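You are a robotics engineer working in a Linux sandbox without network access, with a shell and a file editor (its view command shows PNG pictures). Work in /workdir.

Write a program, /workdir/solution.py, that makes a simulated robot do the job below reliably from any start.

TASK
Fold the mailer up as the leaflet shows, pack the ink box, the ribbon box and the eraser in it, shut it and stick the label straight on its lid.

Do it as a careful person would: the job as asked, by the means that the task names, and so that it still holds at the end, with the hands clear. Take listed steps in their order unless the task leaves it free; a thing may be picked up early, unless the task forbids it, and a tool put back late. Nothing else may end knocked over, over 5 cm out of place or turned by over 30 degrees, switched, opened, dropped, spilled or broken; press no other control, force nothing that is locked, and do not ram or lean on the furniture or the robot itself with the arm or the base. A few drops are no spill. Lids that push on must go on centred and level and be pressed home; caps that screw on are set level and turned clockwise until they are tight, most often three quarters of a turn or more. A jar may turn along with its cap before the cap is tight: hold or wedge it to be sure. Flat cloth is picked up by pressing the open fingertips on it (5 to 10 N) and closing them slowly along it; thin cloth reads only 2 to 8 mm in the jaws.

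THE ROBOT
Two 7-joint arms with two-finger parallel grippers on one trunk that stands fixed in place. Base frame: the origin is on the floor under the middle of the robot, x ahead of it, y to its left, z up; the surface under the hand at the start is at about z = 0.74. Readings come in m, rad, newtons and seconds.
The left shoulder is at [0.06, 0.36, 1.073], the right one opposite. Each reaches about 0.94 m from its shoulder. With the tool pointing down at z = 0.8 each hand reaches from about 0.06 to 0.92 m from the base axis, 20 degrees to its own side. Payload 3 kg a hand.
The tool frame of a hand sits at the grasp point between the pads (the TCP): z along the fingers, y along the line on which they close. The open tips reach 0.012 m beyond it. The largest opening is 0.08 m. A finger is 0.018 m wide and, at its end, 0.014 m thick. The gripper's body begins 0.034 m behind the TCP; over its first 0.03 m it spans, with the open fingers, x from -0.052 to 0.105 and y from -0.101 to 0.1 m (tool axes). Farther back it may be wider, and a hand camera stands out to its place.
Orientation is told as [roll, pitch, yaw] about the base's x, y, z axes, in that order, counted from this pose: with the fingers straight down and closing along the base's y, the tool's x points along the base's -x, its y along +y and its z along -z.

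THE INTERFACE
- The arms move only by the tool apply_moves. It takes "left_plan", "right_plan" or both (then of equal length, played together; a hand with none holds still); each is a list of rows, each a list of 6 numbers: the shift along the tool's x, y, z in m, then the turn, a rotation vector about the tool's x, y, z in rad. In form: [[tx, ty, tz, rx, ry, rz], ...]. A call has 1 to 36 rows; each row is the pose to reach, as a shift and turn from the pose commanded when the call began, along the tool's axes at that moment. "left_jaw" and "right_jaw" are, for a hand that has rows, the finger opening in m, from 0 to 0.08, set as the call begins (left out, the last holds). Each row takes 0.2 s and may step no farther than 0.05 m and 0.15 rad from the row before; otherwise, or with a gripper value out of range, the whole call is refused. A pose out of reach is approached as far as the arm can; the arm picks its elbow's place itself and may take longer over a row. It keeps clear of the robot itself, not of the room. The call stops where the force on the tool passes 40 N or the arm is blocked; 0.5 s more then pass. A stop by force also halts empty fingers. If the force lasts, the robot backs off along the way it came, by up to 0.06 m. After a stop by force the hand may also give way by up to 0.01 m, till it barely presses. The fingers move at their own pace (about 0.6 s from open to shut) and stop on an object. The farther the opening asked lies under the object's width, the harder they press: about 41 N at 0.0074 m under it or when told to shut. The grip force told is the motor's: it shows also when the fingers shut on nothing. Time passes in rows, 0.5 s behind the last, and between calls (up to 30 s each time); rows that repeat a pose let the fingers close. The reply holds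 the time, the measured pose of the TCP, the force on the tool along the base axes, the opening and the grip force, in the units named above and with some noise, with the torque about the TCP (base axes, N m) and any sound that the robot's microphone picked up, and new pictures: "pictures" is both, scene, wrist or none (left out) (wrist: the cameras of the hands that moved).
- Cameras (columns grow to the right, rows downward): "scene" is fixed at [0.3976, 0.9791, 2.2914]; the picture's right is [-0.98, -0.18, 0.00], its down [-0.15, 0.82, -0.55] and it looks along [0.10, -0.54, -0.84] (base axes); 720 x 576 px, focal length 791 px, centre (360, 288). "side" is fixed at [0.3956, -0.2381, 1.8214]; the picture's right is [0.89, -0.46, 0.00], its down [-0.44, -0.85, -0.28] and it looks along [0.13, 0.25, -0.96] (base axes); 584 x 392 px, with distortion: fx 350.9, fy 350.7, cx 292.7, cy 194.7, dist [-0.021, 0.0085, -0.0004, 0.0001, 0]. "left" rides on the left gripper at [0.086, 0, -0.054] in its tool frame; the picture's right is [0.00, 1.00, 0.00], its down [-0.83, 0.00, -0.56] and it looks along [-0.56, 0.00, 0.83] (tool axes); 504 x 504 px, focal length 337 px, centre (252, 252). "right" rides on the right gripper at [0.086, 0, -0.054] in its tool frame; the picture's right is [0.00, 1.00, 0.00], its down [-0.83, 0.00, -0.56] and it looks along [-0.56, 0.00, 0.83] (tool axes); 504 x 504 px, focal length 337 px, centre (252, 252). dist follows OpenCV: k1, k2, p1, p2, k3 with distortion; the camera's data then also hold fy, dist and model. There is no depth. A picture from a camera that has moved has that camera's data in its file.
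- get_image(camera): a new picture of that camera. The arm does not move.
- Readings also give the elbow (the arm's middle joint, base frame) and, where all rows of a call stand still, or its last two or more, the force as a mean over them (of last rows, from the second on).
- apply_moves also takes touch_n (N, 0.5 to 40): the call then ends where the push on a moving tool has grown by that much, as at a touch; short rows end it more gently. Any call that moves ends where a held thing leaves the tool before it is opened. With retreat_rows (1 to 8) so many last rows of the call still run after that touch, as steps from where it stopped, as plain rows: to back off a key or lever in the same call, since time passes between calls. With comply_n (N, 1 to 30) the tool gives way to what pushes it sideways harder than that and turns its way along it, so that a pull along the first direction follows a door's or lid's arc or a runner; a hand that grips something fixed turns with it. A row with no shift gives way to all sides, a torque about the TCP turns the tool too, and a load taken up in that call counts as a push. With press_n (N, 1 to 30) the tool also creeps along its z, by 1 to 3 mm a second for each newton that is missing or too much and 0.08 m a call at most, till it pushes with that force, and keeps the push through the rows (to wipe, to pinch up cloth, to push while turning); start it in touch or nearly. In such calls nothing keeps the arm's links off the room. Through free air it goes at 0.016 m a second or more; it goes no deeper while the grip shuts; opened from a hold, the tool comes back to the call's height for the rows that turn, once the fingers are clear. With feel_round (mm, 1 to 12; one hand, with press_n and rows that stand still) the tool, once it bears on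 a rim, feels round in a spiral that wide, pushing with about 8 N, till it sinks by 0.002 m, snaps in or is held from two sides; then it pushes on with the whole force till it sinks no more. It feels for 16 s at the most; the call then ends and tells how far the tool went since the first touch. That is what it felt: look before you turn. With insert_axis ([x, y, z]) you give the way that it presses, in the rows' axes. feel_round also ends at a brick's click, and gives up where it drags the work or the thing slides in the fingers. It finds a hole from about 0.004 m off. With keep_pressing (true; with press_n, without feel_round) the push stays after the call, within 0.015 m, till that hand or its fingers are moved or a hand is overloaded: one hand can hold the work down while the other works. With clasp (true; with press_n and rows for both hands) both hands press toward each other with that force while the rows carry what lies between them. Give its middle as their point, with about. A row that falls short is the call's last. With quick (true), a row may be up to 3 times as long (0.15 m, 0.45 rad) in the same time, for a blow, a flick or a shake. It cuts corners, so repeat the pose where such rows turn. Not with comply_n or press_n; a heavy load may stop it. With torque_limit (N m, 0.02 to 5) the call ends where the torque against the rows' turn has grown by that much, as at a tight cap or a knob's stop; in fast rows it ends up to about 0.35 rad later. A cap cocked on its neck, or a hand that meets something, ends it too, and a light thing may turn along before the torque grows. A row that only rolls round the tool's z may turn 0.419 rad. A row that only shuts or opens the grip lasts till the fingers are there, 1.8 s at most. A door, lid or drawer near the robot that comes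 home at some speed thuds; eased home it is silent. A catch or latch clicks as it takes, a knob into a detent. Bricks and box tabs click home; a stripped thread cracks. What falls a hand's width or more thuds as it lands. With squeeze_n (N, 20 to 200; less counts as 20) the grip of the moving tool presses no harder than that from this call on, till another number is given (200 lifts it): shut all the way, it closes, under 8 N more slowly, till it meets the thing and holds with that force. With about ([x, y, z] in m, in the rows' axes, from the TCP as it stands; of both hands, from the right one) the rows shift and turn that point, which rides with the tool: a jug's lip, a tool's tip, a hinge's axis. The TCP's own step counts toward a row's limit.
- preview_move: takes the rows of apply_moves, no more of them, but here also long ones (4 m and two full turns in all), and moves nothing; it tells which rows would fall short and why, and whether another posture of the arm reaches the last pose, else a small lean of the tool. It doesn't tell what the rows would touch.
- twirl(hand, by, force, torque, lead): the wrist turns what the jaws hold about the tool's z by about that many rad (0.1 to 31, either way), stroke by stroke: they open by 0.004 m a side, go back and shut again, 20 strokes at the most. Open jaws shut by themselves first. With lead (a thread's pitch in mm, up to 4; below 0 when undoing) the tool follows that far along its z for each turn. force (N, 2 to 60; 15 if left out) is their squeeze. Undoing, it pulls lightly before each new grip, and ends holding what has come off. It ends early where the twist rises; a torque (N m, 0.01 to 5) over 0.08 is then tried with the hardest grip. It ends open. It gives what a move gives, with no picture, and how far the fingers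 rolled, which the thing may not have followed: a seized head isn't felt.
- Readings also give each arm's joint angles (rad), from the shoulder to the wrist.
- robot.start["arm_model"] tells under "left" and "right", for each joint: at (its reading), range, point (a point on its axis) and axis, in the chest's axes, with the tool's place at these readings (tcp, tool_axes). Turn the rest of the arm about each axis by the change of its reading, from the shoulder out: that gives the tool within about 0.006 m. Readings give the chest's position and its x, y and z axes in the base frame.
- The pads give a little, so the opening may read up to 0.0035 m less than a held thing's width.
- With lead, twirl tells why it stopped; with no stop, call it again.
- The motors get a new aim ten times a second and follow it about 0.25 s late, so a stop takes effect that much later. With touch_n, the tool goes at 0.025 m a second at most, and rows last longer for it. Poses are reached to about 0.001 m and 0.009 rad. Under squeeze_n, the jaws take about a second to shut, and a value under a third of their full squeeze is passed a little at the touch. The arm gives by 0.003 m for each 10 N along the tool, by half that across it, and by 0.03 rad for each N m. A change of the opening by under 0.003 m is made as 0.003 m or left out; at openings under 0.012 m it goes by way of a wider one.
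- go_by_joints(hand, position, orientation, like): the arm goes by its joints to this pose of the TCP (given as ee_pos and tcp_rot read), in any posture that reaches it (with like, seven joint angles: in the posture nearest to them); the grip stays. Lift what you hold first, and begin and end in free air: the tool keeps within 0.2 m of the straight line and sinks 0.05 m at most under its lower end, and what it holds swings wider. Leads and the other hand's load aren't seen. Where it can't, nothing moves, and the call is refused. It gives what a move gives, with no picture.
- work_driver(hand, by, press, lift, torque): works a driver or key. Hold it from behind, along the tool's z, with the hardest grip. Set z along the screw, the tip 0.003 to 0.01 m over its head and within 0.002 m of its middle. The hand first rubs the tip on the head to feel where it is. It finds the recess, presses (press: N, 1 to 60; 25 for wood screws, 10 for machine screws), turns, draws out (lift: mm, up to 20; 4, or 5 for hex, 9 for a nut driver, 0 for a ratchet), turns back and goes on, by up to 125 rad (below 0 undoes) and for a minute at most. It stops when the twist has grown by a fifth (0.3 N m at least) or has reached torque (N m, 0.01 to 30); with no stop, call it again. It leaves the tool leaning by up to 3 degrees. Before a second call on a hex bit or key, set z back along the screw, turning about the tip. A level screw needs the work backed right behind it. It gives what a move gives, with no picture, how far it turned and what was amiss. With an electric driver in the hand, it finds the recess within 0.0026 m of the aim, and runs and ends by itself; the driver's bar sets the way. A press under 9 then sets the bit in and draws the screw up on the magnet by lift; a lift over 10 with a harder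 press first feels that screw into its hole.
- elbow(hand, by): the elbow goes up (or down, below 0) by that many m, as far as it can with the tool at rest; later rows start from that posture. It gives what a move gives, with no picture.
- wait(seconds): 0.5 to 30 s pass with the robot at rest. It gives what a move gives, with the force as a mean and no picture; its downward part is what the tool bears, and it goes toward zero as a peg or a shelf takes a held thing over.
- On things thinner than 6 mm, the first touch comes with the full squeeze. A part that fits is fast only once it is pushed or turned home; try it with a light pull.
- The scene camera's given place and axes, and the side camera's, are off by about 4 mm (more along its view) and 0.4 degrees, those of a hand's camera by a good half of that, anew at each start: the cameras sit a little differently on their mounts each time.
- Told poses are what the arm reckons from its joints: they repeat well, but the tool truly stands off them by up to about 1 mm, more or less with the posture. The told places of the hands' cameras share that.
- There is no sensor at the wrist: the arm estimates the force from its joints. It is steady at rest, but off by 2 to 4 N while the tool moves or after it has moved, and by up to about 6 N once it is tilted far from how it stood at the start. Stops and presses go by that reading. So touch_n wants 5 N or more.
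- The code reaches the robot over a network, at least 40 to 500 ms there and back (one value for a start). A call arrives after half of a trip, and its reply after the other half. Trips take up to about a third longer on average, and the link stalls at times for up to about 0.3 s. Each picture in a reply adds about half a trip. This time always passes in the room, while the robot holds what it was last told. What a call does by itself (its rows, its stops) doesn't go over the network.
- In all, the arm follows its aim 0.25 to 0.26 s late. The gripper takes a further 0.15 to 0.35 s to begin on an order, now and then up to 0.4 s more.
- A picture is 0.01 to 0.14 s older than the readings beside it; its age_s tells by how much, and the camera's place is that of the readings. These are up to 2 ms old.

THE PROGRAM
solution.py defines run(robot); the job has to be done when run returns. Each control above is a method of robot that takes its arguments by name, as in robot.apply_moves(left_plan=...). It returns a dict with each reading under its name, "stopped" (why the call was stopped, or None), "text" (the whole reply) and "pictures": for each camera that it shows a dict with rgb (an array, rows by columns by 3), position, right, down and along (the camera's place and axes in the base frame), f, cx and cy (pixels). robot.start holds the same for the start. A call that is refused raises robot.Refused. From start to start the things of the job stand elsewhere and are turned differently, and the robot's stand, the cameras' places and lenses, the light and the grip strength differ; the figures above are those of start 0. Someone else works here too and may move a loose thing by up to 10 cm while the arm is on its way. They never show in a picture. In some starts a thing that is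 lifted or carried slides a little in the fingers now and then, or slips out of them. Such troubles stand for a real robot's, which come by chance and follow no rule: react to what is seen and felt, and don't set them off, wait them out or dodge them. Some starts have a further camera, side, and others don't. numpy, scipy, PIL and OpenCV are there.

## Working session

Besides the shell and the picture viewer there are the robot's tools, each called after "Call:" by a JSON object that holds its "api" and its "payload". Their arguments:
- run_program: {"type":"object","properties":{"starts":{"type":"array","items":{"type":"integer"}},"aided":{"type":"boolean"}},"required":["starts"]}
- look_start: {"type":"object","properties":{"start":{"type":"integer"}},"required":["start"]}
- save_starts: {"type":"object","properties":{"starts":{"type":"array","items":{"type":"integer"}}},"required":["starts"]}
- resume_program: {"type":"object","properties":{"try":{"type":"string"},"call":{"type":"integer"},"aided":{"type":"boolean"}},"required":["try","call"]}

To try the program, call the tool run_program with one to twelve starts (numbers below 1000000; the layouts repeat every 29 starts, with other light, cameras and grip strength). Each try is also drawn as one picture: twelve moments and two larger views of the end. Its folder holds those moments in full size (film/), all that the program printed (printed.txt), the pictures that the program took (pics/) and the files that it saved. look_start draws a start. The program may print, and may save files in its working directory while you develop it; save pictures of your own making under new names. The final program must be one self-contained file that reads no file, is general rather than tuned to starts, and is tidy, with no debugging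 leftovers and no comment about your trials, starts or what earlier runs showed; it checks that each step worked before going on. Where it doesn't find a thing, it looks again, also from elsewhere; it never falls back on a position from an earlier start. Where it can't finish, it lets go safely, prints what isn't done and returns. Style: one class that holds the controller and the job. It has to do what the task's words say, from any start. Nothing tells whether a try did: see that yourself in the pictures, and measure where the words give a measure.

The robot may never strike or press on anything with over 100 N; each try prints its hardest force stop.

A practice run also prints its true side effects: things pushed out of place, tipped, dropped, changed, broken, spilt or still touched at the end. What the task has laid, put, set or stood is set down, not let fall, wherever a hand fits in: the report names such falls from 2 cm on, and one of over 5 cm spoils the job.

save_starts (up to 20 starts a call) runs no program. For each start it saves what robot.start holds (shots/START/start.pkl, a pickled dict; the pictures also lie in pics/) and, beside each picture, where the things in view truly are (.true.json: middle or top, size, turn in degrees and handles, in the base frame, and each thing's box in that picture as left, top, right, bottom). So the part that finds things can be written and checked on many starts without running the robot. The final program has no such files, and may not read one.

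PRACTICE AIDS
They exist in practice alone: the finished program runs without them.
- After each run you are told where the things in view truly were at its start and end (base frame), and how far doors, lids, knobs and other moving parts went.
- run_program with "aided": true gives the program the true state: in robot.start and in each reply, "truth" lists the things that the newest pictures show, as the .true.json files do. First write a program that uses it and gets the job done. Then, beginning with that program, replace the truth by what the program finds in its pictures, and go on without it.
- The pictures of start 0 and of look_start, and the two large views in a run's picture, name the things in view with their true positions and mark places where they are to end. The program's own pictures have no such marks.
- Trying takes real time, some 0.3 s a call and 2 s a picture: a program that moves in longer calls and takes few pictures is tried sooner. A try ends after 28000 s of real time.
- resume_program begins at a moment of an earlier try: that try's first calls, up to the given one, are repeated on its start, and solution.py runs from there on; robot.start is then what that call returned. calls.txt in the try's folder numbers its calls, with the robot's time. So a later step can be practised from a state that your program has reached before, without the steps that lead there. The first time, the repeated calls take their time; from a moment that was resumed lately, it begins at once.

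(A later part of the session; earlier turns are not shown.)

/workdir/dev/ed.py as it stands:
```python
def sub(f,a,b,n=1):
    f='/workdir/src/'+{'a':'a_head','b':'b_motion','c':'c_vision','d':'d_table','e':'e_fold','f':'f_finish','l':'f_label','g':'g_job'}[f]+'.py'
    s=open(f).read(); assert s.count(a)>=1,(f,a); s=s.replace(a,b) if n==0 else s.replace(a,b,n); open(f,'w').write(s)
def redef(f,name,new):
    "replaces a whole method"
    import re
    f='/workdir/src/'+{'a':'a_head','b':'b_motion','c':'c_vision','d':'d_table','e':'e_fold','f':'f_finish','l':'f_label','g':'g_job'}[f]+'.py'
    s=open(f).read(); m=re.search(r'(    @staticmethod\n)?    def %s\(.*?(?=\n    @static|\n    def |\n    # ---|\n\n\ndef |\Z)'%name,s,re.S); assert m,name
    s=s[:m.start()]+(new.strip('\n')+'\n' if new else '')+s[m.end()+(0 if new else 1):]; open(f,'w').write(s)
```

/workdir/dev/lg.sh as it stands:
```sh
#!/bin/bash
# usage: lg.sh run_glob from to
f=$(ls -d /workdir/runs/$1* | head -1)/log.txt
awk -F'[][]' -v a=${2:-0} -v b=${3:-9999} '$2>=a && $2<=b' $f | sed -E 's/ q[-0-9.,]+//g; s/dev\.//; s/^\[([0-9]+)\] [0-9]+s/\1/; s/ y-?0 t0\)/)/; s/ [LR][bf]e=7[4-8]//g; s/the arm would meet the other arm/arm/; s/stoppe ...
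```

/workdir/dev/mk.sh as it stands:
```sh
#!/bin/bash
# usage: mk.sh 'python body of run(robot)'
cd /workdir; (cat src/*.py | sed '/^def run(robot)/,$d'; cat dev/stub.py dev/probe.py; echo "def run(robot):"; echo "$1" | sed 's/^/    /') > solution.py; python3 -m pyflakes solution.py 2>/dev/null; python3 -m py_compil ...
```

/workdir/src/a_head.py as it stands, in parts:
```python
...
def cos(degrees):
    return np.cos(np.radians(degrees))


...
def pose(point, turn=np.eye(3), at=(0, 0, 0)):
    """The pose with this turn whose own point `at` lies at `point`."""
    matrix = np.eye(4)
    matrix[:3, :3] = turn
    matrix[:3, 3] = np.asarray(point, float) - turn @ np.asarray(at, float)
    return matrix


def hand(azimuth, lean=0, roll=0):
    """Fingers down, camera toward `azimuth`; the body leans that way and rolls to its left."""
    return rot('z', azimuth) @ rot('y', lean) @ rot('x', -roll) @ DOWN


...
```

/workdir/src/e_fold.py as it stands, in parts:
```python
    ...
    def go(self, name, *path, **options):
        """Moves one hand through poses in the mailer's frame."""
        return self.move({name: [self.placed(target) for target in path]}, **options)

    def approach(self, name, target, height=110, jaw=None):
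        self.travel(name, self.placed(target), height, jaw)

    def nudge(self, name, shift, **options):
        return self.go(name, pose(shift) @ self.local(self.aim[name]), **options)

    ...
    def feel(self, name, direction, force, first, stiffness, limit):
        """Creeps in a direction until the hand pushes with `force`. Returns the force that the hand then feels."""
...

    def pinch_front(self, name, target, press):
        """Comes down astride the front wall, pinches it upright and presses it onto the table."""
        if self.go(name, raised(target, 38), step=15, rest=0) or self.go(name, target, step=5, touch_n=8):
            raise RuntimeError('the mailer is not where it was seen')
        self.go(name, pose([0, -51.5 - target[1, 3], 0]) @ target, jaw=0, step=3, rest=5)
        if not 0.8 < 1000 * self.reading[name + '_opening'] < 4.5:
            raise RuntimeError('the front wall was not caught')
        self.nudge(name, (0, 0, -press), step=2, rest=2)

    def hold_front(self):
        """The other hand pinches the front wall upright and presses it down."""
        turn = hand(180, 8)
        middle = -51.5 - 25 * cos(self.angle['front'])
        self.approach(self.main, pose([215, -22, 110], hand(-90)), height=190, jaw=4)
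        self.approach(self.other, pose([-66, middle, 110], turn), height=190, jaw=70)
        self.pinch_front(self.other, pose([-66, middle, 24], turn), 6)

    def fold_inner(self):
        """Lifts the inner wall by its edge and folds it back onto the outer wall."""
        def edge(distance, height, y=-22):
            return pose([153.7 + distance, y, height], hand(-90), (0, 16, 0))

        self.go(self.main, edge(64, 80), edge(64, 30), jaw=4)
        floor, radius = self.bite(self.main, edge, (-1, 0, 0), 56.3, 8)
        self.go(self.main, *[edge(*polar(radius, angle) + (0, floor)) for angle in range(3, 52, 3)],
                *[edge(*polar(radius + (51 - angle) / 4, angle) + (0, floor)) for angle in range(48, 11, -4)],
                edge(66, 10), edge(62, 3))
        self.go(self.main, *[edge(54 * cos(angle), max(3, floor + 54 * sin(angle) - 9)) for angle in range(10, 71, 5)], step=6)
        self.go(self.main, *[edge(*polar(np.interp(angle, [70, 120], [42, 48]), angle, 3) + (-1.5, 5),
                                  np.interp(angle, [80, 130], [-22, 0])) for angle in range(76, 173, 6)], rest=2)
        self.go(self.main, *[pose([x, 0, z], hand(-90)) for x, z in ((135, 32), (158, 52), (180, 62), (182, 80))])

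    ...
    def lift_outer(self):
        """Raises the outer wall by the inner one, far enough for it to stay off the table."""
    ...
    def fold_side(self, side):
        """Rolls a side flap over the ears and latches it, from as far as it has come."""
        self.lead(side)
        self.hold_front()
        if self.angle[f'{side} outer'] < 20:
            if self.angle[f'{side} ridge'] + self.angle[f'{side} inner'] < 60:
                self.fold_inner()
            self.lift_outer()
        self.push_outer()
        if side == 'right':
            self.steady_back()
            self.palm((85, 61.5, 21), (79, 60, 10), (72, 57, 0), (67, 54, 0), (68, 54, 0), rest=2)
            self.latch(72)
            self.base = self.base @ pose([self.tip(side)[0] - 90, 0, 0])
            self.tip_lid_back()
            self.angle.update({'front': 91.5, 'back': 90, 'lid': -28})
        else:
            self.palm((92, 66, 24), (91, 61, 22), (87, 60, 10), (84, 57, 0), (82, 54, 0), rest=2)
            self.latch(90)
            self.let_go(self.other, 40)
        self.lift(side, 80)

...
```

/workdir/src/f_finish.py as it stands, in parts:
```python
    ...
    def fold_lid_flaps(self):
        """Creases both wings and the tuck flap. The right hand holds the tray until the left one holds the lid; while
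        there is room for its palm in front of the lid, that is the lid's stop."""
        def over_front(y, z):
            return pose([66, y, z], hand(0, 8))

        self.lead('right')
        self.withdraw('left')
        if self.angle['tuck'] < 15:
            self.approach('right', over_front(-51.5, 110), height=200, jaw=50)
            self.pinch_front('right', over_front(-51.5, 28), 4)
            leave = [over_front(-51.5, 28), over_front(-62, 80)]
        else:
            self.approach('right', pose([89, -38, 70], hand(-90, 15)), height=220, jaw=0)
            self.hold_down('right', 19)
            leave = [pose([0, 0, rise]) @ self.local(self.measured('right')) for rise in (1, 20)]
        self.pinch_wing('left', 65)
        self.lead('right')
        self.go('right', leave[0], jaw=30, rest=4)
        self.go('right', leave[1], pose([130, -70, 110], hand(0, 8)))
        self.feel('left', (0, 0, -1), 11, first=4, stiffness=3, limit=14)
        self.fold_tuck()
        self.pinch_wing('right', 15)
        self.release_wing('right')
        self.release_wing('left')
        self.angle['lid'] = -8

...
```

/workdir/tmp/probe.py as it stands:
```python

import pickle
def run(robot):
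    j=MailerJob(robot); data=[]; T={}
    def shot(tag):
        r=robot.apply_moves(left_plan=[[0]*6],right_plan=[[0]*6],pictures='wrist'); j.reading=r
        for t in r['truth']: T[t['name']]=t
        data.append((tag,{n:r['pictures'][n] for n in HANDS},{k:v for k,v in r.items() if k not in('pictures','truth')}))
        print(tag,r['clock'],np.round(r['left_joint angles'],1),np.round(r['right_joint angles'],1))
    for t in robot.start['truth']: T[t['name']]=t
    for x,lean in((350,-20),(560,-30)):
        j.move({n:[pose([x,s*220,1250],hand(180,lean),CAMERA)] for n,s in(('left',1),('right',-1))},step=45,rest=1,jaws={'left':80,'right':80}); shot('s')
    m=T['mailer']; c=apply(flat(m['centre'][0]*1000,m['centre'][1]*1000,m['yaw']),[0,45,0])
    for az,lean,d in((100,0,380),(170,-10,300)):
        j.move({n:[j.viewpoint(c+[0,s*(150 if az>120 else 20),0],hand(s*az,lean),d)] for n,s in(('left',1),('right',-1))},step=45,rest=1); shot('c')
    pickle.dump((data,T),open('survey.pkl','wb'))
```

```bash
cd /workdir/dev; cat > /tmp/e.py <<'E'
from ed import *
redef('e','pinch_front','''    def pinch_front(self, name, y, z, jaw, press):
        """Comes down astride the front wall at the hand's own end, pinches it upright and presses it onto the table.
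        The hand leans outward only at the bottom, so that the wrist stays on its own side."""
        sign = 1 if name == self.main else -1

        def over(y, z, lean=0):
            return pose([66 * sign, y, z], hand(90 - 90 * sign, lean))

        self.approach(name, over(y, 110), height=195, jaw=jaw)
        if self.go(name, over(y, z + 38), step=15, rest=0) or self.go(name, over(y, z), step=5, touch_n=8):
            raise RuntimeError('the mailer is not where it was seen')
        self.go(name, over(-51.5, z, 8), jaw=0, step=3, rest=5)
        if not 0.8 < 1000 * self.reading[name + '_opening'] < 4.5:
            raise RuntimeError('the front wall was not caught')
        self.nudge(name, (0, 0, -press), step=2, rest=2)
''')
s=open('/workdir/src/e_fold.py').read()
a=s.index('    def hold_front'); b=s.index('    def fold_inner')
s=s[:a]+s[b:]
open('/workdir/src/e_fold.py','w').write(s)
sub('e','''        self.hold_front()
        if self.angle[f'{side} outer'] < 20:
            if self.angle[f'{side} ridge'] + self.angle[f'{side} inner'] < 60:
                self.fold_inner()
            self.lift_outer()
''','''        outer, ridge, inner = (self.angle[f'{side} {part}'] for part in ('outer', 'ridge', 'inner'))
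        self.approach(side, pose([215, -22, 110], hand(-90)), height=190, jaw=4)
        self.pinch_front(self.other, -51.5 - 25 * cos(self.angle['front']), 24, jaw=70, press=6)
        if outer < 20 and ridge + inner < 60:
            self.fold_inner()
        if outer < 20 or outer + ridge + inner < 100:
            self.lift_outer()
''')
sub('f','''            self.approach('right', over_front(-51.5, 110), height=200, jaw=50)
            self.pinch_front('right', over_front(-51.5, 28), 4)
            leave = [over_front(-51.5, 28), over_front(-62, 80)]
''','''            self.pinch_front('right', -51.5, 28, jaw=50, press=4)
            leave = [pose([66, y, z], hand(0, 8)) for y, z in ((-51.5, 28), (-62, 80))]
''')
sub('f','''        def over_front(y, z):
            return pose([66, y, z], hand(0, 8))

''','')
sub('f',"self.feel('left', (0, 0, -1), 11, first=4, stiffness=3, limit=14)","self.nudge('left', (0, 0, -7), step=1.5, rest=2)")
E
PYTHONPATH=. python3 /tmp/e.py; grep -n "hold_front" ../src/*.py; grep -h "fold_lid_flaps.feel\|feel.nudge" ../runs/116_start{39,40,42}/log.txt | tail -5; for r in 39 40 42 32; do ./lg.sh 116_start$r 0 2000 150 | grep -B1 -A3 "fold_lid_flaps.go R(13[01]" | cut -c1-150; done
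```

```text
[469] 960s feel.nudge R(91.7,-4.1,60.6) F(-1,-6,24) o56.1 q0.4,1.6,0.4 M(0,-2,1 y-0 t0) back=90 front=91 lid=-2 Rbe=90 Rfe=90 Ri=92 Ro=90 Rr=88 Rw=93 tuck=51
[520] 1067s feel.nudge L(19.5,26.9,65.0) F(-1,-1,8) o20.4 q0.3,0.2,1.2 M(-0,1,1 y-0 t0) LAB(19,6,71 y-0 t10) back=91 front=89 lid=92 Rbe=89 Rfe=89 Ri=92 Ro=90 Rr=87 Rw=93 tuck=88
[534] 1096s feel.nudge L(20.4,12.3,60.5) F(1,0,1) o0.0 q0.1,-0.1,0.4 M(-0,1,1 y-0 t0) LAB(19,1,58 y-0 t3) back=91 front=89 lid=92 Rbe=89 Rfe=89 Ri=92 Ro=90 Rr=87 Rw=93 tuck=88
[535] 1097s feel.nudge L(20.2,12.3,59.2) F(-1,-2,8) o0.0 q0.1,-0.1,0.4 M(-0,1,1 y-0 t0) LAB(19,1,58 y-0 t3) back=91 front=89 lid=92 Rbe=89 Rfe=89 Ri=92 Ro=90 Rr=87 Rw=93 tuck=88
[536] 1099s feel.nudge L(20.3,12.4,59.2) F(-2,-3,11) o0.0 q0.1,-0.1,0.4 M(-0,1,1 y-0 t0) LAB(19,1,58 y-0 t3) back=91 front=89 lid=92 Rbe=89 Rfe=89 Ri=92 Ro=90 Rr=87 Rw=93 tuck=88
```

```bash
cd /workdir/dev; for r in 39 40 42 32; do echo $r; grep -B1 -A4 "fold_lid_flaps.go R(1[23][0-9]" ../runs/116_start$r/log.txt | cut -c1-170; done
```

```text
39
40
42
32
```

```bash
cd /workdir/dev; for r in 39 42 32; do echo $r; grep -A5 "fold_lid_flaps.go" ../runs/116_start$r/log.txt | cut -c1-170 | head -9; done
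```

```text
39
42
32
```

```bash
cd /workdir/dev; for r in 39 42 32; do echo $r; grep -B7 "fold_tuck" ../runs/116_start$r/log.txt | cut -c1-170 | head -9; done
```

```text
39
[440] 933s fold_lid_flaps.pinch_wing L(-70.9,42.4,110.2) F(-1,2,-1) o17.4 q0.2,1.1,1.1 M(-0,-0,3 y1 t2) front=91 Lbe=89 Lr=88 Lw=137 lid=-3 Rbe=89 Rfe=89 Ri=92 Ro=90 Rr=8
[441] 935s fold_lid_flaps.pinch_wing L(-63.1,40.4,118.3) F(-1,1,-0) o26.7 q0.3,1.3,1.0 M(1,1,3 y-0 t2) front=91 Lbe=89 Lr=88 Lw=135 lid=-4 Rbe=89 Rfe=89 Ri=92 Ro=90 Rr=87
[442] 937s fold_lid_flaps.pinch_wing L(-63.0,50.1,118.2) F(-1,-2,-1) o4.7 q0.3,1.3,1.0 M(-0,1,3 y-0 t1) front=91 Lr=87 Lw=172 lid=-2 Rbe=89 Rfe=89 Ri=92 Ro=90 Rr=87 tuck=
[443] 938s attempt.fold_lid_flaps R(66.0,-51.5,28.1) F(0,-1,0) o29.5 q0.1,0.2,0.3 M(3,3,2 y2 t1) front=90 Lr=87 Lw=172 lid=-2 Rbe=89 Rfe=89 Ri=92 Ro=90 Rr=87 tuck=-1
[444] 940s attempt.fold_lid_flaps R(129.4,-70.0,109.4) F(-0,-1,-2) o29.5 q0.1,0.2,0.4 M(3,3,3 y3 t1) back=90 Lbe=89 Li=92 Lo=90 Lr=87 Lw=172 lid=-2 Rfe=89 Rr=87 tuck=-1
[445] 942s feel.nudge L(-62.8,50.2,116.1) F(1,-1,6) o4.7 q0.3,1.3,1.0 M(3,3,1 y3 t0) back=90 Lbe=89 Li=92 Lo=90 Lr=87 Lw=172 lid=-1 Rfe=89 Rr=87 tuck=-1
[446] 944s feel.nudge L(-62.8,50.5,116.0) F(1,-2,10) o4.7 q0.3,1.3,1.0 M(3,3,2 y3 t0) back=90 Lbe=89 Li=92 Lo=90 Lr=87 Lw=172 lid=-1 Rfe=89 Rr=87 tuck=-1
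[447] 948s fold_lid_flaps.fold_tuck R(5.5,100.8,196.7) F(2,-0,-1) o39.7 q0.0,-0.0,1.0 M(3,3,2 y3 t0) back=90 Lbe=89 Lfe=89 Li=92 Lo=90 Lr=87 Lw=172 lid=-2 tuck=-1
[448] 952s fold_lid_flaps.fold_tuck R(5.3,46.5,160.9) F(3,1,1) o39.4 q0.0,-0.0,0.9 M(2,2,2 y2 t0) back=90 Lbe=89 Lfe=89 Li=92 Lo=90 Lr=87 Lw=172 lid=1 tuck=87
42
[439] 899s fold_lid_flaps.pinch_wing L(-70.8,42.8,109.9) F(-1,2,-2) o25.0 q-0.1,1.3,1.2 M(-1,0,3 y0 t1) front=91 Lbe=89 Lr=88 Lw=125 lid=-6 Rbe=89 Rfe=89 Ri=92 Ro=90 Rr=8
[440] 900s fold_lid_flaps.pinch_wing L(-63.7,41.7,117.0) F(-3,2,-2) o24.9 q-0.1,1.5,1.0 M(-1,1,4 y0 t2) front=91 Lbe=89 Lr=88 Lw=137 lid=-6 Rbe=89 Rfe=89 Ri=92 Ro=90 Rr=8
[441] 902s fold_lid_flaps.pinch_wing L(-62.8,51.9,117.6) F(-3,-0,1) o6.0 q-0.1,1.5,1.0 M(-1,1,3 y0 t2) front=91 Lr=88 Lw=172 lid=-5 Rbe=89 Rfe=89 Ri=92 Ro=90 Rr=88 tuck=-
[442] 903s attempt.fold_lid_flaps R(65.6,-50.3,28.4) F(-0,-1,-1) o29.5 q0.3,-0.1,0.2 M(-0,1,3 y1 t1) front=91 Lr=88 Lw=172 lid=-5 Rbe=89 Rfe=89 Ri=92 Ro=90 Rr=88 tuck=-1
[443] 905s attempt.fold_lid_flaps R(130.1,-69.1,110.2) F(-1,-0,0) o29.5 q0.5,0.2,0.3 M(-0,1,3 y1 t1) back=91 Lbe=89 Li=91 Lo=90 Lr=88 Lw=172 lid=-5 Rfe=89 Rr=88 tuck=-1
[444] 907s feel.nudge L(-62.9,51.7,114.2) F(-3,0,3) o5.9 q-0.1,1.5,1.0 M(1,0,1 y1 t0) back=91 Lbe=89 Li=91 Lo=90 Lr=88 Lw=172 lid=-4 Rfe=89 Rr=88 tuck=-1
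[445] 909s feel.nudge L(-62.9,52.0,113.0) F(-5,0,11) o6.0 q-0.1,1.5,1.0 M(1,0,1 y1 t0) back=91 Lbe=89 Li=91 Lo=90 Lr=88 Lw=172 lid=-4 Rfe=89 Rr=88 tuck=-1
[446] 912s fold_lid_flaps.fold_tuck R(5.4,101.4,197.8) F(0,-2,-1) o39.5 q0.4,-0.2,0.9 M(1,0,1 y1 t0) back=91 Lbe=89 Lfe=89 Li=91 Lo=90 Lr=88 Lw=172 lid=-4 tuck=-1
[447] 917s fold_lid_flaps.fold_tuck R(4.4,46.6,162.5) F(-2,-2,5) o39.6 q0.4,-0.2,0.8 M(-1,3,3 y-1 t1) back=90 Lbe=89 Lfe=89 Li=91 Lo=90 Lr=88 Lw=172 lid=6 tuck=80
32
[454] 916s fold_lid_flaps.pinch_wing L(-70.8,41.4,109.6) F(-1,2,1) o26.4 q0.5,1.0,1.0 M(-2,0,3 y0 t1) front=91 Lbe=89 Lr=88 Lw=126 lid=-6 Rbe=89 Rfe=89 Ri=92 Ro=90 Rr=87
[455] 918s fold_lid_flaps.pinch_wing L(-62.7,41.4,117.8) F(-2,1,2) o26.4 q0.6,1.2,0.9 M(-2,0,3 y0 t2) front=91 Lr=88 Lw=139 lid=-6 Rbe=89 Rfe=89 Ri=92 Ro=90 Rr=87
[456] 920s fold_lid_flaps.pinch_wing L(-62.9,50.3,117.4) F(-1,-1,3) o5.3 q0.6,1.2,0.9 M(-2,0,2 y0 t1) front=91 Lr=88 Lw=172 lid=-3 Rbe=89 Rfe=89 Ri=92 Ro=90 Rr=87
[457] 921s attempt.fold_lid_flaps R(65.1,-51.5,27.9) F(-2,-2,-0) o29.5 q0.2,0.0,0.4 M(-1,4,2 y2 t1) front=91 Lr=88 Lw=172 lid=-3 Rbe=89 Rfe=89 Ri=92 Ro=90 Rr=87
[458] 923s attempt.fold_lid_flaps R(129.6,-69.8,109.7) F(-2,-1,-2) o29.5 q0.2,0.1,0.5 M(0,4,2 y3 t1) back=91 Lbe=89 Li=92 Lo=90 Lr=87 Lw=172 lid=-3 Rfe=89 Rr=87
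[459] 924s feel.nudge L(-62.9,51.1,116.3) F(-1,-1,9) o5.0 q0.6,1.2,0.9 M(0,4,1 y3 t0) back=91 Lbe=89 Li=92 Lo=90 Lr=87 Lw=172 lid=-2 Rfe=89 Rr=87
[460] 926s feel.nudge L(-63.0,51.5,116.3) F(-2,-2,15) o5.0 q0.6,1.2,0.9 M(0,4,2 y3 t0) back=91 Lbe=89 Li=92 Lo=90 Lr=87 Lw=172 lid=-2 Rfe=89 Rr=87
[461] 930s fold_lid_flaps.fold_tuck R(4.7,101.1,197.3) F(-2,-1,0) o39.7 q0.1,-0.1,1.3 M(0,4,1 y3 t0) back=91 Lbe=89 Lfe=89 Li=92 Lo=90 Lr=87 Lw=172 lid=-2
[462] 935s fold_lid_flaps.fold_tuck R(5.6,47.4,162.3) F(1,2,4) o39.4 q0.1,-0.1,1.0 M(0,3,2 y2 t0) back=90 Lbe=89 Lfe=89 Li=92 Lo=90 Lr=87 Lw=172 lid=1 tuck=85
```

```bash
cd /workdir; sed -i "s/self.nudge('left', (0, 0, -7), step=1.5, rest=2)/self.nudge('left', (0, 0, -6), step=1.5, rest=2)/" src/f_finish.py
dev/mk.sh 'dev(robot,["work()"])'; grep -n "mark(" src/*.py | cut -c1-140
```

```text
src/e_fold.py:101:            self.mark('inspect %.2f ' % agreement + ' '.join('%s=%.0f' % (ab(h), self.angle[h]) for h in hinges) + ' |')
src/e_fold.py:324:                self.mark('click')
src/f_finish.py:26:                self.mark('%s at %s %.0f' % (item, (np.linalg.inv(self.base) @ found)[:2, 3].round(), heading(np.linalg.i
src/f_finish.py:191:        self.mark('tuck %s' % [int(self.overlap(views, self.base, state)) for state in states])
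src/f_label.py:21:        self.mark('label contrast %.2f' % self.label_contrast(views, place, 3))
src/f_label.py:42:        self.mark('label spot %.2f' % best)
src/f_label.py:80:                    self.mark('grip %d %d %d' % (azimuth, lean, extra))
src/f_label.py:92:        self.mark('pinched')
src/f_label.py:95:        self.mark('peeled')
src/f_label.py:109:            self.mark('held %s %.1f' % (self.grip[:2, 3].round(1), heading(self.grip)))
src/f_label.py:121:        self.mark('laid')
src/f_label.py:126:        self.mark('released')
src/f_label.py:156:        self.mark('label at %s %.1f' % (found[:2, 3].round(1), heading(found)))
```

Call:
{"api": "run_program", "payload": {"starts": [34,55,63,84,48,49,50,52,54,57,58,59], "aided": true}}

```text
start 34: the program ran to its end; ended at 602 s after 295 calls; force stops 0; side effects: none; picture: runs/117_start34/film.png
truly, at the start (base frame, m): mailer middle [0.343, 0.099, 0.741], turned -89.0 degrees; ink box middle [0.6, 0.305, 0.749], turned 147.0 degrees; mailer inside top [0.347, 0.099, 0.743], turned -89.0 degrees; ribbon box middle [0.447, 0.388, 0.748], turned -24.0 degrees; eraser middle [0.38, -0.286, 0.748], turned -8.0 degrees; label middle [0.559, -0.169, 0.799], turned -73.0 degrees; label feeder middle [0.595, -0.158, 0.775], turned -73.0 degrees; leaflet middle [0.782, 0.029, 0.873], turned -88.0 degrees; mailer left lid wing middle [0.501, 0.204, 0.741], turned to 0.0 degrees (shut 90.0, open 0.0); mailer left back ear middle [0.42, 0.213, 0.741], turned to 0.0 degrees (shut 90.0, open 0.0); mailer left inner wall middle [0.341, 0.284, 0.741], turned to -0.0 degrees (shut 90.0, open 0.0); mailer left wall top middle [0.341, 0.253, 0.741], turned to -0.0 degrees (shut 90.0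, open 0.0); mailer right lid wing middle [0.503, -0.001, 0.741], turned to 0.0 degrees (shut 90.0, open 0.0); mailer left outer wall middle [0.342, 0.221, 0.741], turned to -0.0 degrees (shut 90.0, open 0.0); mailer tuck flap middle [0.576, 0.102, 0.741], turned to -0.0 degrees (shut 90.0, open 0.0); mailer lid middle [0.501, 0.101, 0.741], turned to -0.0 degrees (shut 90.0, open 0.0)
truly, at the end (base frame, m): mailer middle [0.344, 0.183, 0.786], turned -102.0 degrees; ink box middle [0.6, 0.38, 0.749], turned 147.0 degrees; mailer inside top [0.347, 0.182, 0.783], turned -102.0 degrees; ribbon box middle [0.49, 0.43, 0.748], turned -24.0 degrees; eraser middle [0.38, -0.286, 0.748], turned -8.0 degrees; label middle [0.559, -0.169, 0.799], turned -73.0 degrees; mailer left front ear middle [0.371, 0.275, 0.832], turned to 75.6 degrees (shut 90.0, open 0.0); mailer right inner wall middle [0.379, 0.058, 0.823], turned to 77.5 degrees (shut 90.0, open 0.0); mailer right front ear middle [0.332, 0.089, 0.832], turned to 77.9 degrees (shut 90.0, open 0.0); mailer right wall top middle [0.356, 0.047, 0.811], turned to 1.5 degrees (shut 90.0, open 0.0); mailer right outer wall middle [0.34, 0.07, 0.798], turned to 51.4 degrees (shut 90.0, open 0.0); mailer front wall middle [0.338, 0.184, 0.849], turned to 79.2 degrees (shut 90.0, open 0.0); mailer left wall top middle [0.376, 0.333, 0.786], turned to -0.4 degrees (shut 90.0, open 0.0); mailer left outer wall middle [0.369, 0.302, 0.786], turned to 0.6 degrees (shut 90.0, open 0.0); mailer left inner wall middle [0.383, 0.364, 0.786], turned to 0.4 degrees (shut 90.0, open 0.0); mailer left back ear middle [0.416, 0.264, 0.764], turned to 77.9 degrees (shut 90.0, open 0.0)
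truly, parts that move: mailer left lid wing turns from 90 (shut) to 0 (open) degrees: 0 at the start, 0 to 0 on the way, -0 at the end; mailer left back ear turns from 90 (shut) to 0 (open) degrees: 0 at the start, -0.8 to 147.8 on the way, 77.9 at the end; mailer left inner wall turns from 90 (shut) to 0 (open) degrees: -0 at the start, -0 to 0.5 on the way, 0.4 at the end; mailer left wall top turns from 90 (shut) to 0 (open) degrees: -0 at the start, -0.5 to -0 on the way, -0.4 at the end; mailer right lid wing turns from 90 (shut) to 0 (open) degrees: 0 at the start, 0 to 0 on the way, 0 at the end; mailer left outer wall turns from 90 (shut) to 0 (open) degrees: -0 at the start, -0.1 to 1 on the way, 0.6 at the end; mailer tuck flap turns from 90 (shut) to 0 (open) degrees: -0 at the start, -0 to 9.3 on the way, 1.3 at the end; mailer lid turns from 90 (shut) to 0 (open) degrees: -0 at the start, -0 to 36.2 on the way, 14.3 at the end
trouble: a pose is out of reach
trouble: the mailer does not look as it should
trouble: the mailer does not look as it should
not done: roll sides, pack items, shut lid, stick label

start 55: the program ran to its end; ended at 1128 s after 548 calls; force stops 0; side effects: none; picture: runs/117_start55/film.png
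truly, at the start (base frame, m): mailer middle [0.333, 0.085, 0.741], turned -101.0 degrees; ink box middle [0.45, 0.395, 0.749], turned 92.0 degrees; mailer inside top [0.337, 0.085, 0.743], turned -101.0 degrees; ribbon box middle [0.617, 0.31, 0.748], turned -163.0 degrees; eraser middle [0.339, -0.237, 0.748], turned 115.0 degrees; label middle [0.522, -0.169, 0.799], turned -93.0 degrees; label feeder middle [0.559, -0.172, 0.775], turned -93.0 degrees; mailer tuck flap middle [0.562, 0.039, 0.741], turned to -0.0 degrees (shut 90.0, open 0.0); mailer right lid wing middle [0.468, -0.047, 0.741], turned to 0.0 degrees (shut 90.0, open 0.0); mailer left inner wall middle [0.37, 0.267, 0.741], turned to -0.0 degrees (shut 90.0, open 0.0); mailer lid middle [0.488, 0.054, 0.741], turned to -0.0 degrees (shut 90.0, open 0.0); mailer left wall top middle [0.364, 0.236, 0.741], turned to -0.0 degrees (shut 90.0, open 0.0); mailer left back ear middle [0.432, 0.18, 0.741], turned to 0.0 degrees (shut 90.0, open 0.0); mailer left outer wall middle [0.357, 0.205, 0.741], turned to -0.0 degrees (shut 90.0, open 0.0); mailer left lid wing middle [0.509, 0.154, 0.741], turned to 0.0 degrees (shut 90.0, open 0.0); mailer right back ear middle [0.388, -0.04, 0.741], turned to 0.0 degrees (shut 90.0, open 0.0)
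truly, at the end (base frame, m): mailer middle [0.427, 0.19, 0.741], turned -87.0 degrees; ink box middle [0.432, 0.231, 0.752], turned -177.0 degrees; mailer inside top [0.431, 0.191, 0.743], turned -87.0 degrees; ribbon box middle [0.43, 0.149, 0.751], turned -177.0 degrees; eraser middle [0.432, 0.19, 0.751], turned 3.0 degrees; label middle [0.428, 0.17, 0.798], turned -87.0 degrees; label feeder middle [0.559, -0.172, 0.775], turned -93.0 degrees; mailer left wall top middle [0.422, 0.281, 0.799], turned to 88.1 degrees (shut 90.0, open 0.0); mailer left back ear middle [0.451, 0.282, 0.768], turned to 89.4 degrees (shut 90.0, open 0.0); mailer left outer wall middle [0.422, 0.284, 0.77], turned to 89.5 degrees (shut 90.0, open 0.0); mailer left inner wall middle [0.423, 0.277, 0.771], turned to 91.2 degrees (shut 90.0, open 0.0); mailer left lid wing middle [0.424, 0.268, 0.776], turned to 103.2 degrees (shut 90.0, open 0.0); mailer left front ear middle [0.393, 0.279, 0.769], turned to 89.4 degrees (shut 90.0, open 0.0)
truly, parts that move: mailer tuck flap turns from 90 (shut) to 0 (open) degrees: -0 at the start, -2.6 to 113.5 on the way, 88 at the end; mailer right lid wing turns from 90 (shut) to 0 (open) degrees: 0 at the start, -0.8 to 172 on the way, 90.9 at the end; mailer left inner wall turns from 90 (shut) to 0 (open) degrees: -0 at the start, -0 to 154.5 on the way, 91.2 at the end; mailer lid turns from 90 (shut) to 0 (open) degrees: -0 at the start, -57.4 to 91.5 on the way, 91.5 at the end; mailer left wall top turns from 90 (shut) to 0 (open) degrees: -0 at the start, -1.6 to 90.2 on the way, 88.1 at the end; mailer left back ear turns from 90 (shut) to 0 (open) degrees: 0 at the start, -0.7 to 148.1 on the way, 89.4 at the end; mailer left outer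 wall turns from 90 (shut) to 0 (open) degrees: -0 at the start, -0 to 90.5 on the way, 89.5 at the end; mailer left lid wing turns from 90 (shut) to 0 (open) degrees: 0 at the start, 0 to 172 on the way, 103.2 at the end
done

start 63: the program ran to its end; ended at 629 s after 299 calls; force stops 0; side effects: none; picture: runs/117_start63/film.png
truly, at the start (base frame, m): mailer middle [0.343, 0.099, 0.741], turned -89.0 degrees; ink box middle [0.6, 0.305, 0.749], turned 147.0 degrees; mailer inside top [0.347, 0.099, 0.743], turned -89.0 degrees; ribbon box middle [0.447, 0.388, 0.748], turned -24.0 degrees; eraser middle [0.38, -0.286, 0.748], turned -8.0 degrees; label middle [0.559, -0.169, 0.799], turned -73.0 degrees; label feeder middle [0.595, -0.158, 0.775], turned -73.0 degrees; mailer right lid wing middle [0.503, -0.001, 0.741], turned to 0.0 degrees (shut 90.0, open 0.0); mailer left lid wing middle [0.501, 0.204, 0.741], turned to 0.0 degrees (shut 90.0, open 0.0); mailer right back ear middle [0.423, -0.012, 0.741], turned to 0.0 degrees (shut 90.0, open 0.0); leaflet middle [0.782, 0.029, 0.873], turned -88.0 degrees; mailer left back ear middle [0.42, 0.213, 0.741], turned to 0.0 degrees (shut 90.0, open 0.0); mailer right inner wall middle [0.345, -0.085, 0.741], turned to -0.0 degrees (shut 90.0, open 0.0); mailer right wall top middle [0.345, -0.054, 0.741], turned to -0.0 degrees (shut 90.0, open 0.0); mailer left inner wall middle [0.341, 0.284, 0.741], turned to -0.0 degrees (shut 90.0, open 0.0); mailer tuck flap middle [0.576, 0.102, 0.741], turned to -0.0 degrees (shut 90.0, open 0.0)
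truly, at the end (base frame, m): mailer middle [0.325, 0.17, 0.786], turned -91.0 degrees; ink box middle [0.6, 0.38, 0.749], turned 147.0 degrees; mailer inside top [0.329, 0.17, 0.784], turned -91.0 degrees; ribbon box middle [0.48, 0.44, 0.748], turned -23.0 degrees; eraser middle [0.38, -0.286, 0.748], turned -8.0 degrees; label middle [0.559, -0.169, 0.799], turned -73.0 degrees; mailer left front ear middle [0.336, 0.265, 0.832], turned to 75.4 degrees (shut 90.0, open 0.0); mailer right inner wall middle [0.384, 0.053, 0.822], turned to 78.6 degrees (shut 90.0, open 0.0); mailer right front ear middle [0.332, 0.075, 0.832], turned to 78.2 degrees (shut 90.0, open 0.0); mailer right wall top middle [0.363, 0.037, 0.81], turned to 1.5 degrees (shut 90.0, open 0.0); mailer front wall middle [0.321, 0.17, 0.849], turned to 79.9 degrees (shut 90.0, open 0.0); mailer right outer wall middle [0.342, 0.058, 0.798], turned to 50.8 degrees (shut 90.0, open 0.0); mailer left wall top middle [0.329, 0.324, 0.787], turned to -0.5 degrees (shut 90.0, open 0.0); mailer left outer wall middle [0.328, 0.292, 0.787], turned to 0.5 degrees (shut 90.0, open 0.0); mailer left inner wall middle [0.33, 0.355, 0.787], turned to 0.5 degrees (shut 90.0, open 0.0); mailer left back ear middle [0.38, 0.263, 0.764], turned to 78.4 degrees (shut 90.0, open 0.0)
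truly, parts that move: mailer right lid wing turns from 90 (shut) to 0 (open) degrees: 0 at the start, 0 to 0 on the way, -0 at the end; mailer left lid wing turns from 90 (shut) to 0 (open) degrees: 0 at the start, 0 to 0 on the way, 0 at the end; mailer right back ear turns from 90 (shut) to 0 (open) degrees: 0 at the start, -0.9 to 146.7 on the way, 77.8 at the end; mailer left back ear turns from 90 (shut) to 0 (open) degrees: 0 at the start, -1 to 147.9 on the way, 78.4 at the end; mailer right inner wall turns from 90 (shut) to 0 (open) degrees: -0 at the start, -0.1 to 154.6 on the way, 78.6 at the end; mailer right wall top turns from 90 (shut) to 0 (open) degrees: -0 at the start, -1.4 to 13.5 on the way, 1.5 at the end; mailer left inner wall turns from 90 (shut) to 0 (open) degrees: -0 at the start, -0 to 0.6 on the way, 0.5 at the end; mailer tuck flap turns from 90 (shut) to 0 (open) degrees: -0 at the start, -0 to 8.5 on the way, 1.2 at the end
trouble: a pose is out of reach
trouble: the mailer does not look as it should
trouble: the mailer does not look as it should
not done: roll sides, pack items, shut lid, stick label

start 84: the program ran to its end; ended at 1224 s after 553 calls; force stops 1, the hardest at 40 N; side effects: none; picture: runs/117_start84/film.png
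truly, at the start (base frame, m): mailer middle [0.333, 0.085, 0.741], turned -101.0 degrees; ink box middle [0.45, 0.395, 0.749], turned 92.0 degrees; mailer inside top [0.337, 0.085, 0.743], turned -101.0 degrees; ribbon box middle [0.617, 0.31, 0.748], turned -163.0 degrees; eraser middle [0.339, -0.237, 0.748], turned 115.0 degrees; label middle [0.522, -0.169, 0.799], turned -93.0 degrees; label feeder middle [0.559, -0.171, 0.775], turned -93.0 degrees; mailer left inner wall middle [0.37, 0.267, 0.741], turned to -0.0 degrees (shut 90.0, open 0.0); mailer tuck flap middle [0.562, 0.039, 0.741], turned to -0.0 degrees (shut 90.0, open 0.0); mailer right lid wing middle [0.468, -0.047, 0.741], turned to 0.0 degrees (shut 90.0, open 0.0); mailer left wall top middle [0.363, 0.236, 0.741], turned to -0.0 degrees (shut 90.0, open 0.0); mailer left back ear middle [0.432, 0.18, 0.741], turned to 0.0 degrees (shut 90.0, open 0.0); mailer left outer wall middle [0.357, 0.205, 0.741], turned to -0.0 degrees (shut 90.0, open 0.0); mailer left lid wing middle [0.509, 0.155, 0.741], turned to 0.0 degrees (shut 90.0, open 0.0); mailer lid middle [0.488, 0.054, 0.741], turned to -0.0 degrees (shut 90.0, open 0.0); mailer right back ear middle [0.388, -0.04, 0.741], turned to 0.0 degrees (shut 90.0, open 0.0)
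truly, at the end (base frame, m): mailer middle [0.426, 0.192, 0.741], turned -85.0 degrees; ink box middle [0.427, 0.232, 0.752], turned -173.0 degrees; mailer inside top [0.43, 0.193, 0.743], turned -85.0 degrees; ribbon box middle [0.432, 0.149, 0.751], turned -175.0 degrees; eraser middle [0.429, 0.191, 0.751], turned 5.0 degrees; label middle [0.43, 0.172, 0.798], turned -85.0 degrees; label feeder middle [0.559, -0.171, 0.775], turned -93.0 degrees; mailer left wall top middle [0.419, 0.282, 0.799], turned to 88.6 degrees (shut 90.0, open 0.0); mailer left back ear middle [0.447, 0.284, 0.768], turned to 89.4 degrees (shut 90.0, open 0.0); mailer left outer wall middle [0.418, 0.286, 0.77], turned to 89.5 degrees (shut 90.0, open 0.0); mailer left inner wall middle [0.419, 0.278, 0.771], turned to 90.6 degrees (shut 90.0, open 0.0); mailer left lid wing middle [0.421, 0.269, 0.776], turned to 103.2 degrees (shut 90.0, open 0.0); mailer left front ear middle [0.389, 0.28, 0.769], turned to 89.4 degrees (shut 90.0, open 0.0)
truly, parts that move: mailer left inner wall turns from 90 (shut) to 0 (open) degrees: -0 at the start, -0 to 154.5 on the way, 90.6 at the end; mailer tuck flap turns from 90 (shut) to 0 (open) degrees: -0 at the start, -2.6 to 112.5 on the way, 88 at the end; mailer right lid wing turns from 90 (shut) to 0 (open) degrees: 0 at the start, 0 to 172 on the way, 90.8 at the end; mailer left wall top turns from 90 (shut) to 0 (open) degrees: -0 at the start, -1.6 to 90.6 on the way, 88.6 at the end; mailer left back ear turns from 90 (shut) to 0 (open) degrees: 0 at the start, -1.3 to 147.5 on the way, 89.4 at the end; mailer left outer wall turns from 90 (shut) to 0 (open) degrees: -0 at the start, -0.1 to 90.5 on the way, 89.5 at the end; mailer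 left lid wing turns from 90 (shut) to 0 (open) degrees: 0 at the start, 0 to 172 on the way, 103.2 at the end; mailer lid turns from 90 (shut) to 0 (open) degrees: -0 at the start, -57.7 to 91.5 on the way, 91.5 at the end
done

start 48: the program ran to its end; ended at 1167 s after 576 calls; force stops 0; side effects: none; picture: runs/117_start48/film.png
truly, at the start (base frame, m): mailer middle [0.508, -0.154, 0.741], turned -111.0 degrees; ink box middle [0.475, 0.297, 0.749], turned 147.0 degrees; mailer inside top [0.512, -0.155, 0.743], turned -111.0 degrees; ribbon box middle [0.425, 0.112, 0.748], turned -18.0 degrees; eraser middle [0.513, -0.454, 0.748], turned -138.0 degrees; label middle [0.645, -0.428, 0.799], turned -75.0 degrees; mailer left inner wall middle [0.576, 0.018, 0.741], turned to -0.0 degrees (shut 90.0, open 0.0); mailer left wall top middle [0.564, -0.011, 0.741], turned to -0.0 degrees (shut 90.0, open 0.0); mailer left outer wall middle [0.553, -0.04, 0.741], turned to -0.0 degrees (shut 90.0, open 0.0); mailer left front ear middle [0.476, -0.021, 0.741], turned to -0.0 degrees (shut 90.0, open 0.0); mailer right wall top middle [0.452, -0.297, 0.741], turned to -0.0 degrees (shut 90.0, open 0.0); mailer right inner wall middle [0.441, -0.326, 0.741], turned to -0.0 degrees (shut 90.0, open 0.0); mailer right outer wall middle [0.464, -0.268, 0.741], turned to -0.0 degrees (shut 90.0, open 0.0); mailer left back ear middle [0.623, -0.078, 0.741], turned to 0.0 degrees (shut 90.0, open 0.0); mailer right front ear middle [0.394, -0.23, 0.741], turned to -0.0 degrees (shut 90.0, open 0.0); mailer right back ear middle [0.541, -0.287, 0.741], turned to 0.0 degrees (shut 90.0, open 0.0)
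truly, at the end (base frame, m): mailer middle [0.498, 0.032, 0.741], turned -85.0 degrees; ink box middle [0.499, 0.073, 0.752], turned -173.0 degrees; mailer inside top [0.502, 0.032, 0.743], turned -85.0 degrees; ribbon box middle [0.505, -0.01, 0.751], turned 3.0 degrees; eraser middle [0.505, 0.031, 0.751], turned -175.0 degrees; label middle [0.501, 0.011, 0.798], turned -85.0 degrees; label feeder middle [0.681, -0.418, 0.775], turned -75.0 degrees; mailer left wall top middle [0.49, 0.122, 0.799], turned to 87.2 degrees (shut 90.0, open 0.0); mailer left outer wall middle [0.49, 0.125, 0.77], turned to 89.5 degrees (shut 90.0, open 0.0); mailer left back ear middle [0.518, 0.124, 0.768], turned to 89.4 degrees (shut 90.0, open 0.0); mailer left inner wall middle [0.49, 0.118, 0.771], turned to 92.0 degrees (shut 90.0, open 0.0); mailer left front ear middle [0.461, 0.119, 0.769], turned to 89.4 degrees (shut 90.0, open 0.0); mailer left lid wing middle [0.492, 0.109, 0.776], turned to 103.2 degrees (shut 90.0, open 0.0); mailer right wall top middle [0.507, -0.058, 0.799], turned to 87.8 degrees (shut 90.0, open 0.0); mailer right outer wall middle [0.507, -0.061, 0.77], turned to 89.5 degrees (shut 90.0, open 0.0); mailer right front ear middle [0.477, -0.06, 0.769], turned to 89.4 degrees (shut 90.0, open 0.0)
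truly, parts that move: mailer left inner wall turns from 90 (shut) to 0 (open) degrees: -0 at the start, -0 to 154.4 on the way, 92 at the end; mailer left wall top turns from 90 (shut) to 0 (open) degrees: -0 at the start, -0.5 to 90 on the way, 87.2 at the end; mailer left outer wall turns from 90 (shut) to 0 (open) degrees: -0 at the start, -0 to 90.5 on the way, 89.5 at the end; mailer left front ear turns from 90 (shut) to 0 (open) degrees: -0 at the start, -33.5 to 149.3 on the way, 89.4 at the end; mailer right wall top turns from 90 (shut) to 0 (open) degrees: -0 at the start, -0.6 to 90.7 on the way, 87.8 at the end; mailer right inner wall turns from 90 (shut) to 0 (open) degrees: -0 at the start, -0.1 to 154.5 on the way, 91.5 at the end; mailer right outer wall turns from 90 (shut) to 0 (open) degrees: -0 at the start, -0 to 90.4 on the way, 89.5 at the end; mailer left back ear turns from 90 (shut) to 0 (open) degrees: 0 at the start, 0 to 147.2 on the way, 89.4 at the end
trouble: the eraser has slipped out
done

start 49: the program ran to its end; ended at 1401 s after 611 calls; force stops 0; side effects: none; picture: runs/117_start49/film.png
truly, at the start (base frame, m): mailer middle [0.679, 0.073, 0.741], turned 75.0 degrees; ink box middle [0.432, 0.384, 0.749], turned -138.0 degrees; mailer inside top [0.676, 0.074, 0.743], turned 75.0 degrees; ribbon box middle [0.682, 0.363, 0.748], turned 106.0 degrees; eraser middle [0.42, -0.148, 0.748], turned -71.0 degrees; label middle [0.51, -0.316, 0.799], turned -57.0 degrees; mailer left inner wall middle [0.63, -0.105, 0.741], turned to -0.0 degrees (shut 90.0, open 0.0); label feeder middle [0.541, -0.296, 0.775], turned -57.0 degrees; mailer left wall top middle [0.638, -0.075, 0.741], turned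 to -0.0 degrees (shut 90.0, open 0.0); mailer left outer wall middle [0.647, -0.045, 0.741], turned to -0.0 degrees (shut 90.0, open 0.0); mailer left front ear middle [0.725, -0.056, 0.741], turned to -0.0 degrees (shut 90.0, open 0.0); mailer left back ear middle [0.574, -0.014, 0.741], turned to 0.0 degrees (shut 90.0, open 0.0); mailer right lid wing middle [0.554, 0.214, 0.741], turned to 0.0 degrees (shut 90.0, open 0.0); mailer right back ear middle [0.634, 0.202, 0.741], turned to 0.0 degrees (shut 90.0, open 0.0); mailer left lid wing middle [0.499, 0.016, 0.741], turned to 0.0 degrees (shut 90.0, open 0.0); mailer tuck flap middle [0.455, 0.135, 0.741], turned to -0.0 degrees (shut 90.0, open 0.0)
truly, at the end (base frame, m): mailer middle [0.502, 0.088, 0.741], turned -89.0 degrees; ink box middle [0.505, 0.129, 0.752], turned -179.0 degrees; mailer inside top [0.506, 0.089, 0.743], turned -89.0 degrees; ribbon box middle [0.503, 0.044, 0.751], turned -179.0 degrees; eraser middle [0.514, 0.085, 0.751], turned 1.0 degrees; label middle [0.502, 0.068, 0.798], turned -89.0 degrees; label feeder middle [0.541, -0.296, 0.775], turned -57.0 degrees; mailer left wall top middle [0.5, 0.179, 0.799], turned to 87.9 degrees (shut 90.0, open 0.0); mailer left outer wall middle [0.5, 0.182, 0.77], turned to 89.5 degrees (shut 90.0, open 0.0); mailer left front ear middle [0.47, 0.178, 0.769], turned to 89.4 degrees (shut 90.0, open 0.0); mailer left inner wall middle [0.5, 0.175, 0.771], turned to 91.3 degrees (shut 90.0, open 0.0); mailer left back ear middle [0.528, 0.179, 0.768], turned to 89.4 degrees (shut 90.0, open 0.0); mailer left lid wing middle [0.501, 0.166, 0.776], turned to 103.2 degrees (shut 90.0, open 0.0)
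truly, parts that move: mailer left inner wall turns from 90 (shut) to 0 (open) degrees: -0 at the start, -0 to 154.6 on the way, 91.3 at the end; mailer left wall top turns from 90 (shut) to 0 (open) degrees: -0 at the start, -1.6 to 89.9 on the way, 87.9 at the end; mailer left outer wall turns from 90 (shut) to 0 (open) degrees: -0 at the start, -0.1 to 90.5 on the way, 89.5 at the end; mailer left front ear turns from 90 (shut) to 0 (open) degrees: -0 at the start, -32.8 to 147.7 on the way, 89.4 at the end; mailer left back ear turns from 90 (shut) to 0 (open) degrees: 0 at the start, -1.4 to 147.9 on the way, 89.4 at the end; mailer right lid wing turns from 90 (shut) to 0 (open) degrees: 0 at the start, 0 to 172 on the way, 92.8 at the end; mailer right back ear turns from 90 (shut) to 0 (open) degrees: 0 at the start, -1.6 to 146.4 on the way, 89.4 at the end; mailer left lid wing turns from 90 (shut) to 0 (open) degrees: 0 at the start, 0 to 172 on the way, 103.2 at the end
done

start 50: the program ran to its end; ended at 1217 s after 560 calls; force stops 0; side effects: none; picture: runs/117_start50/film.png
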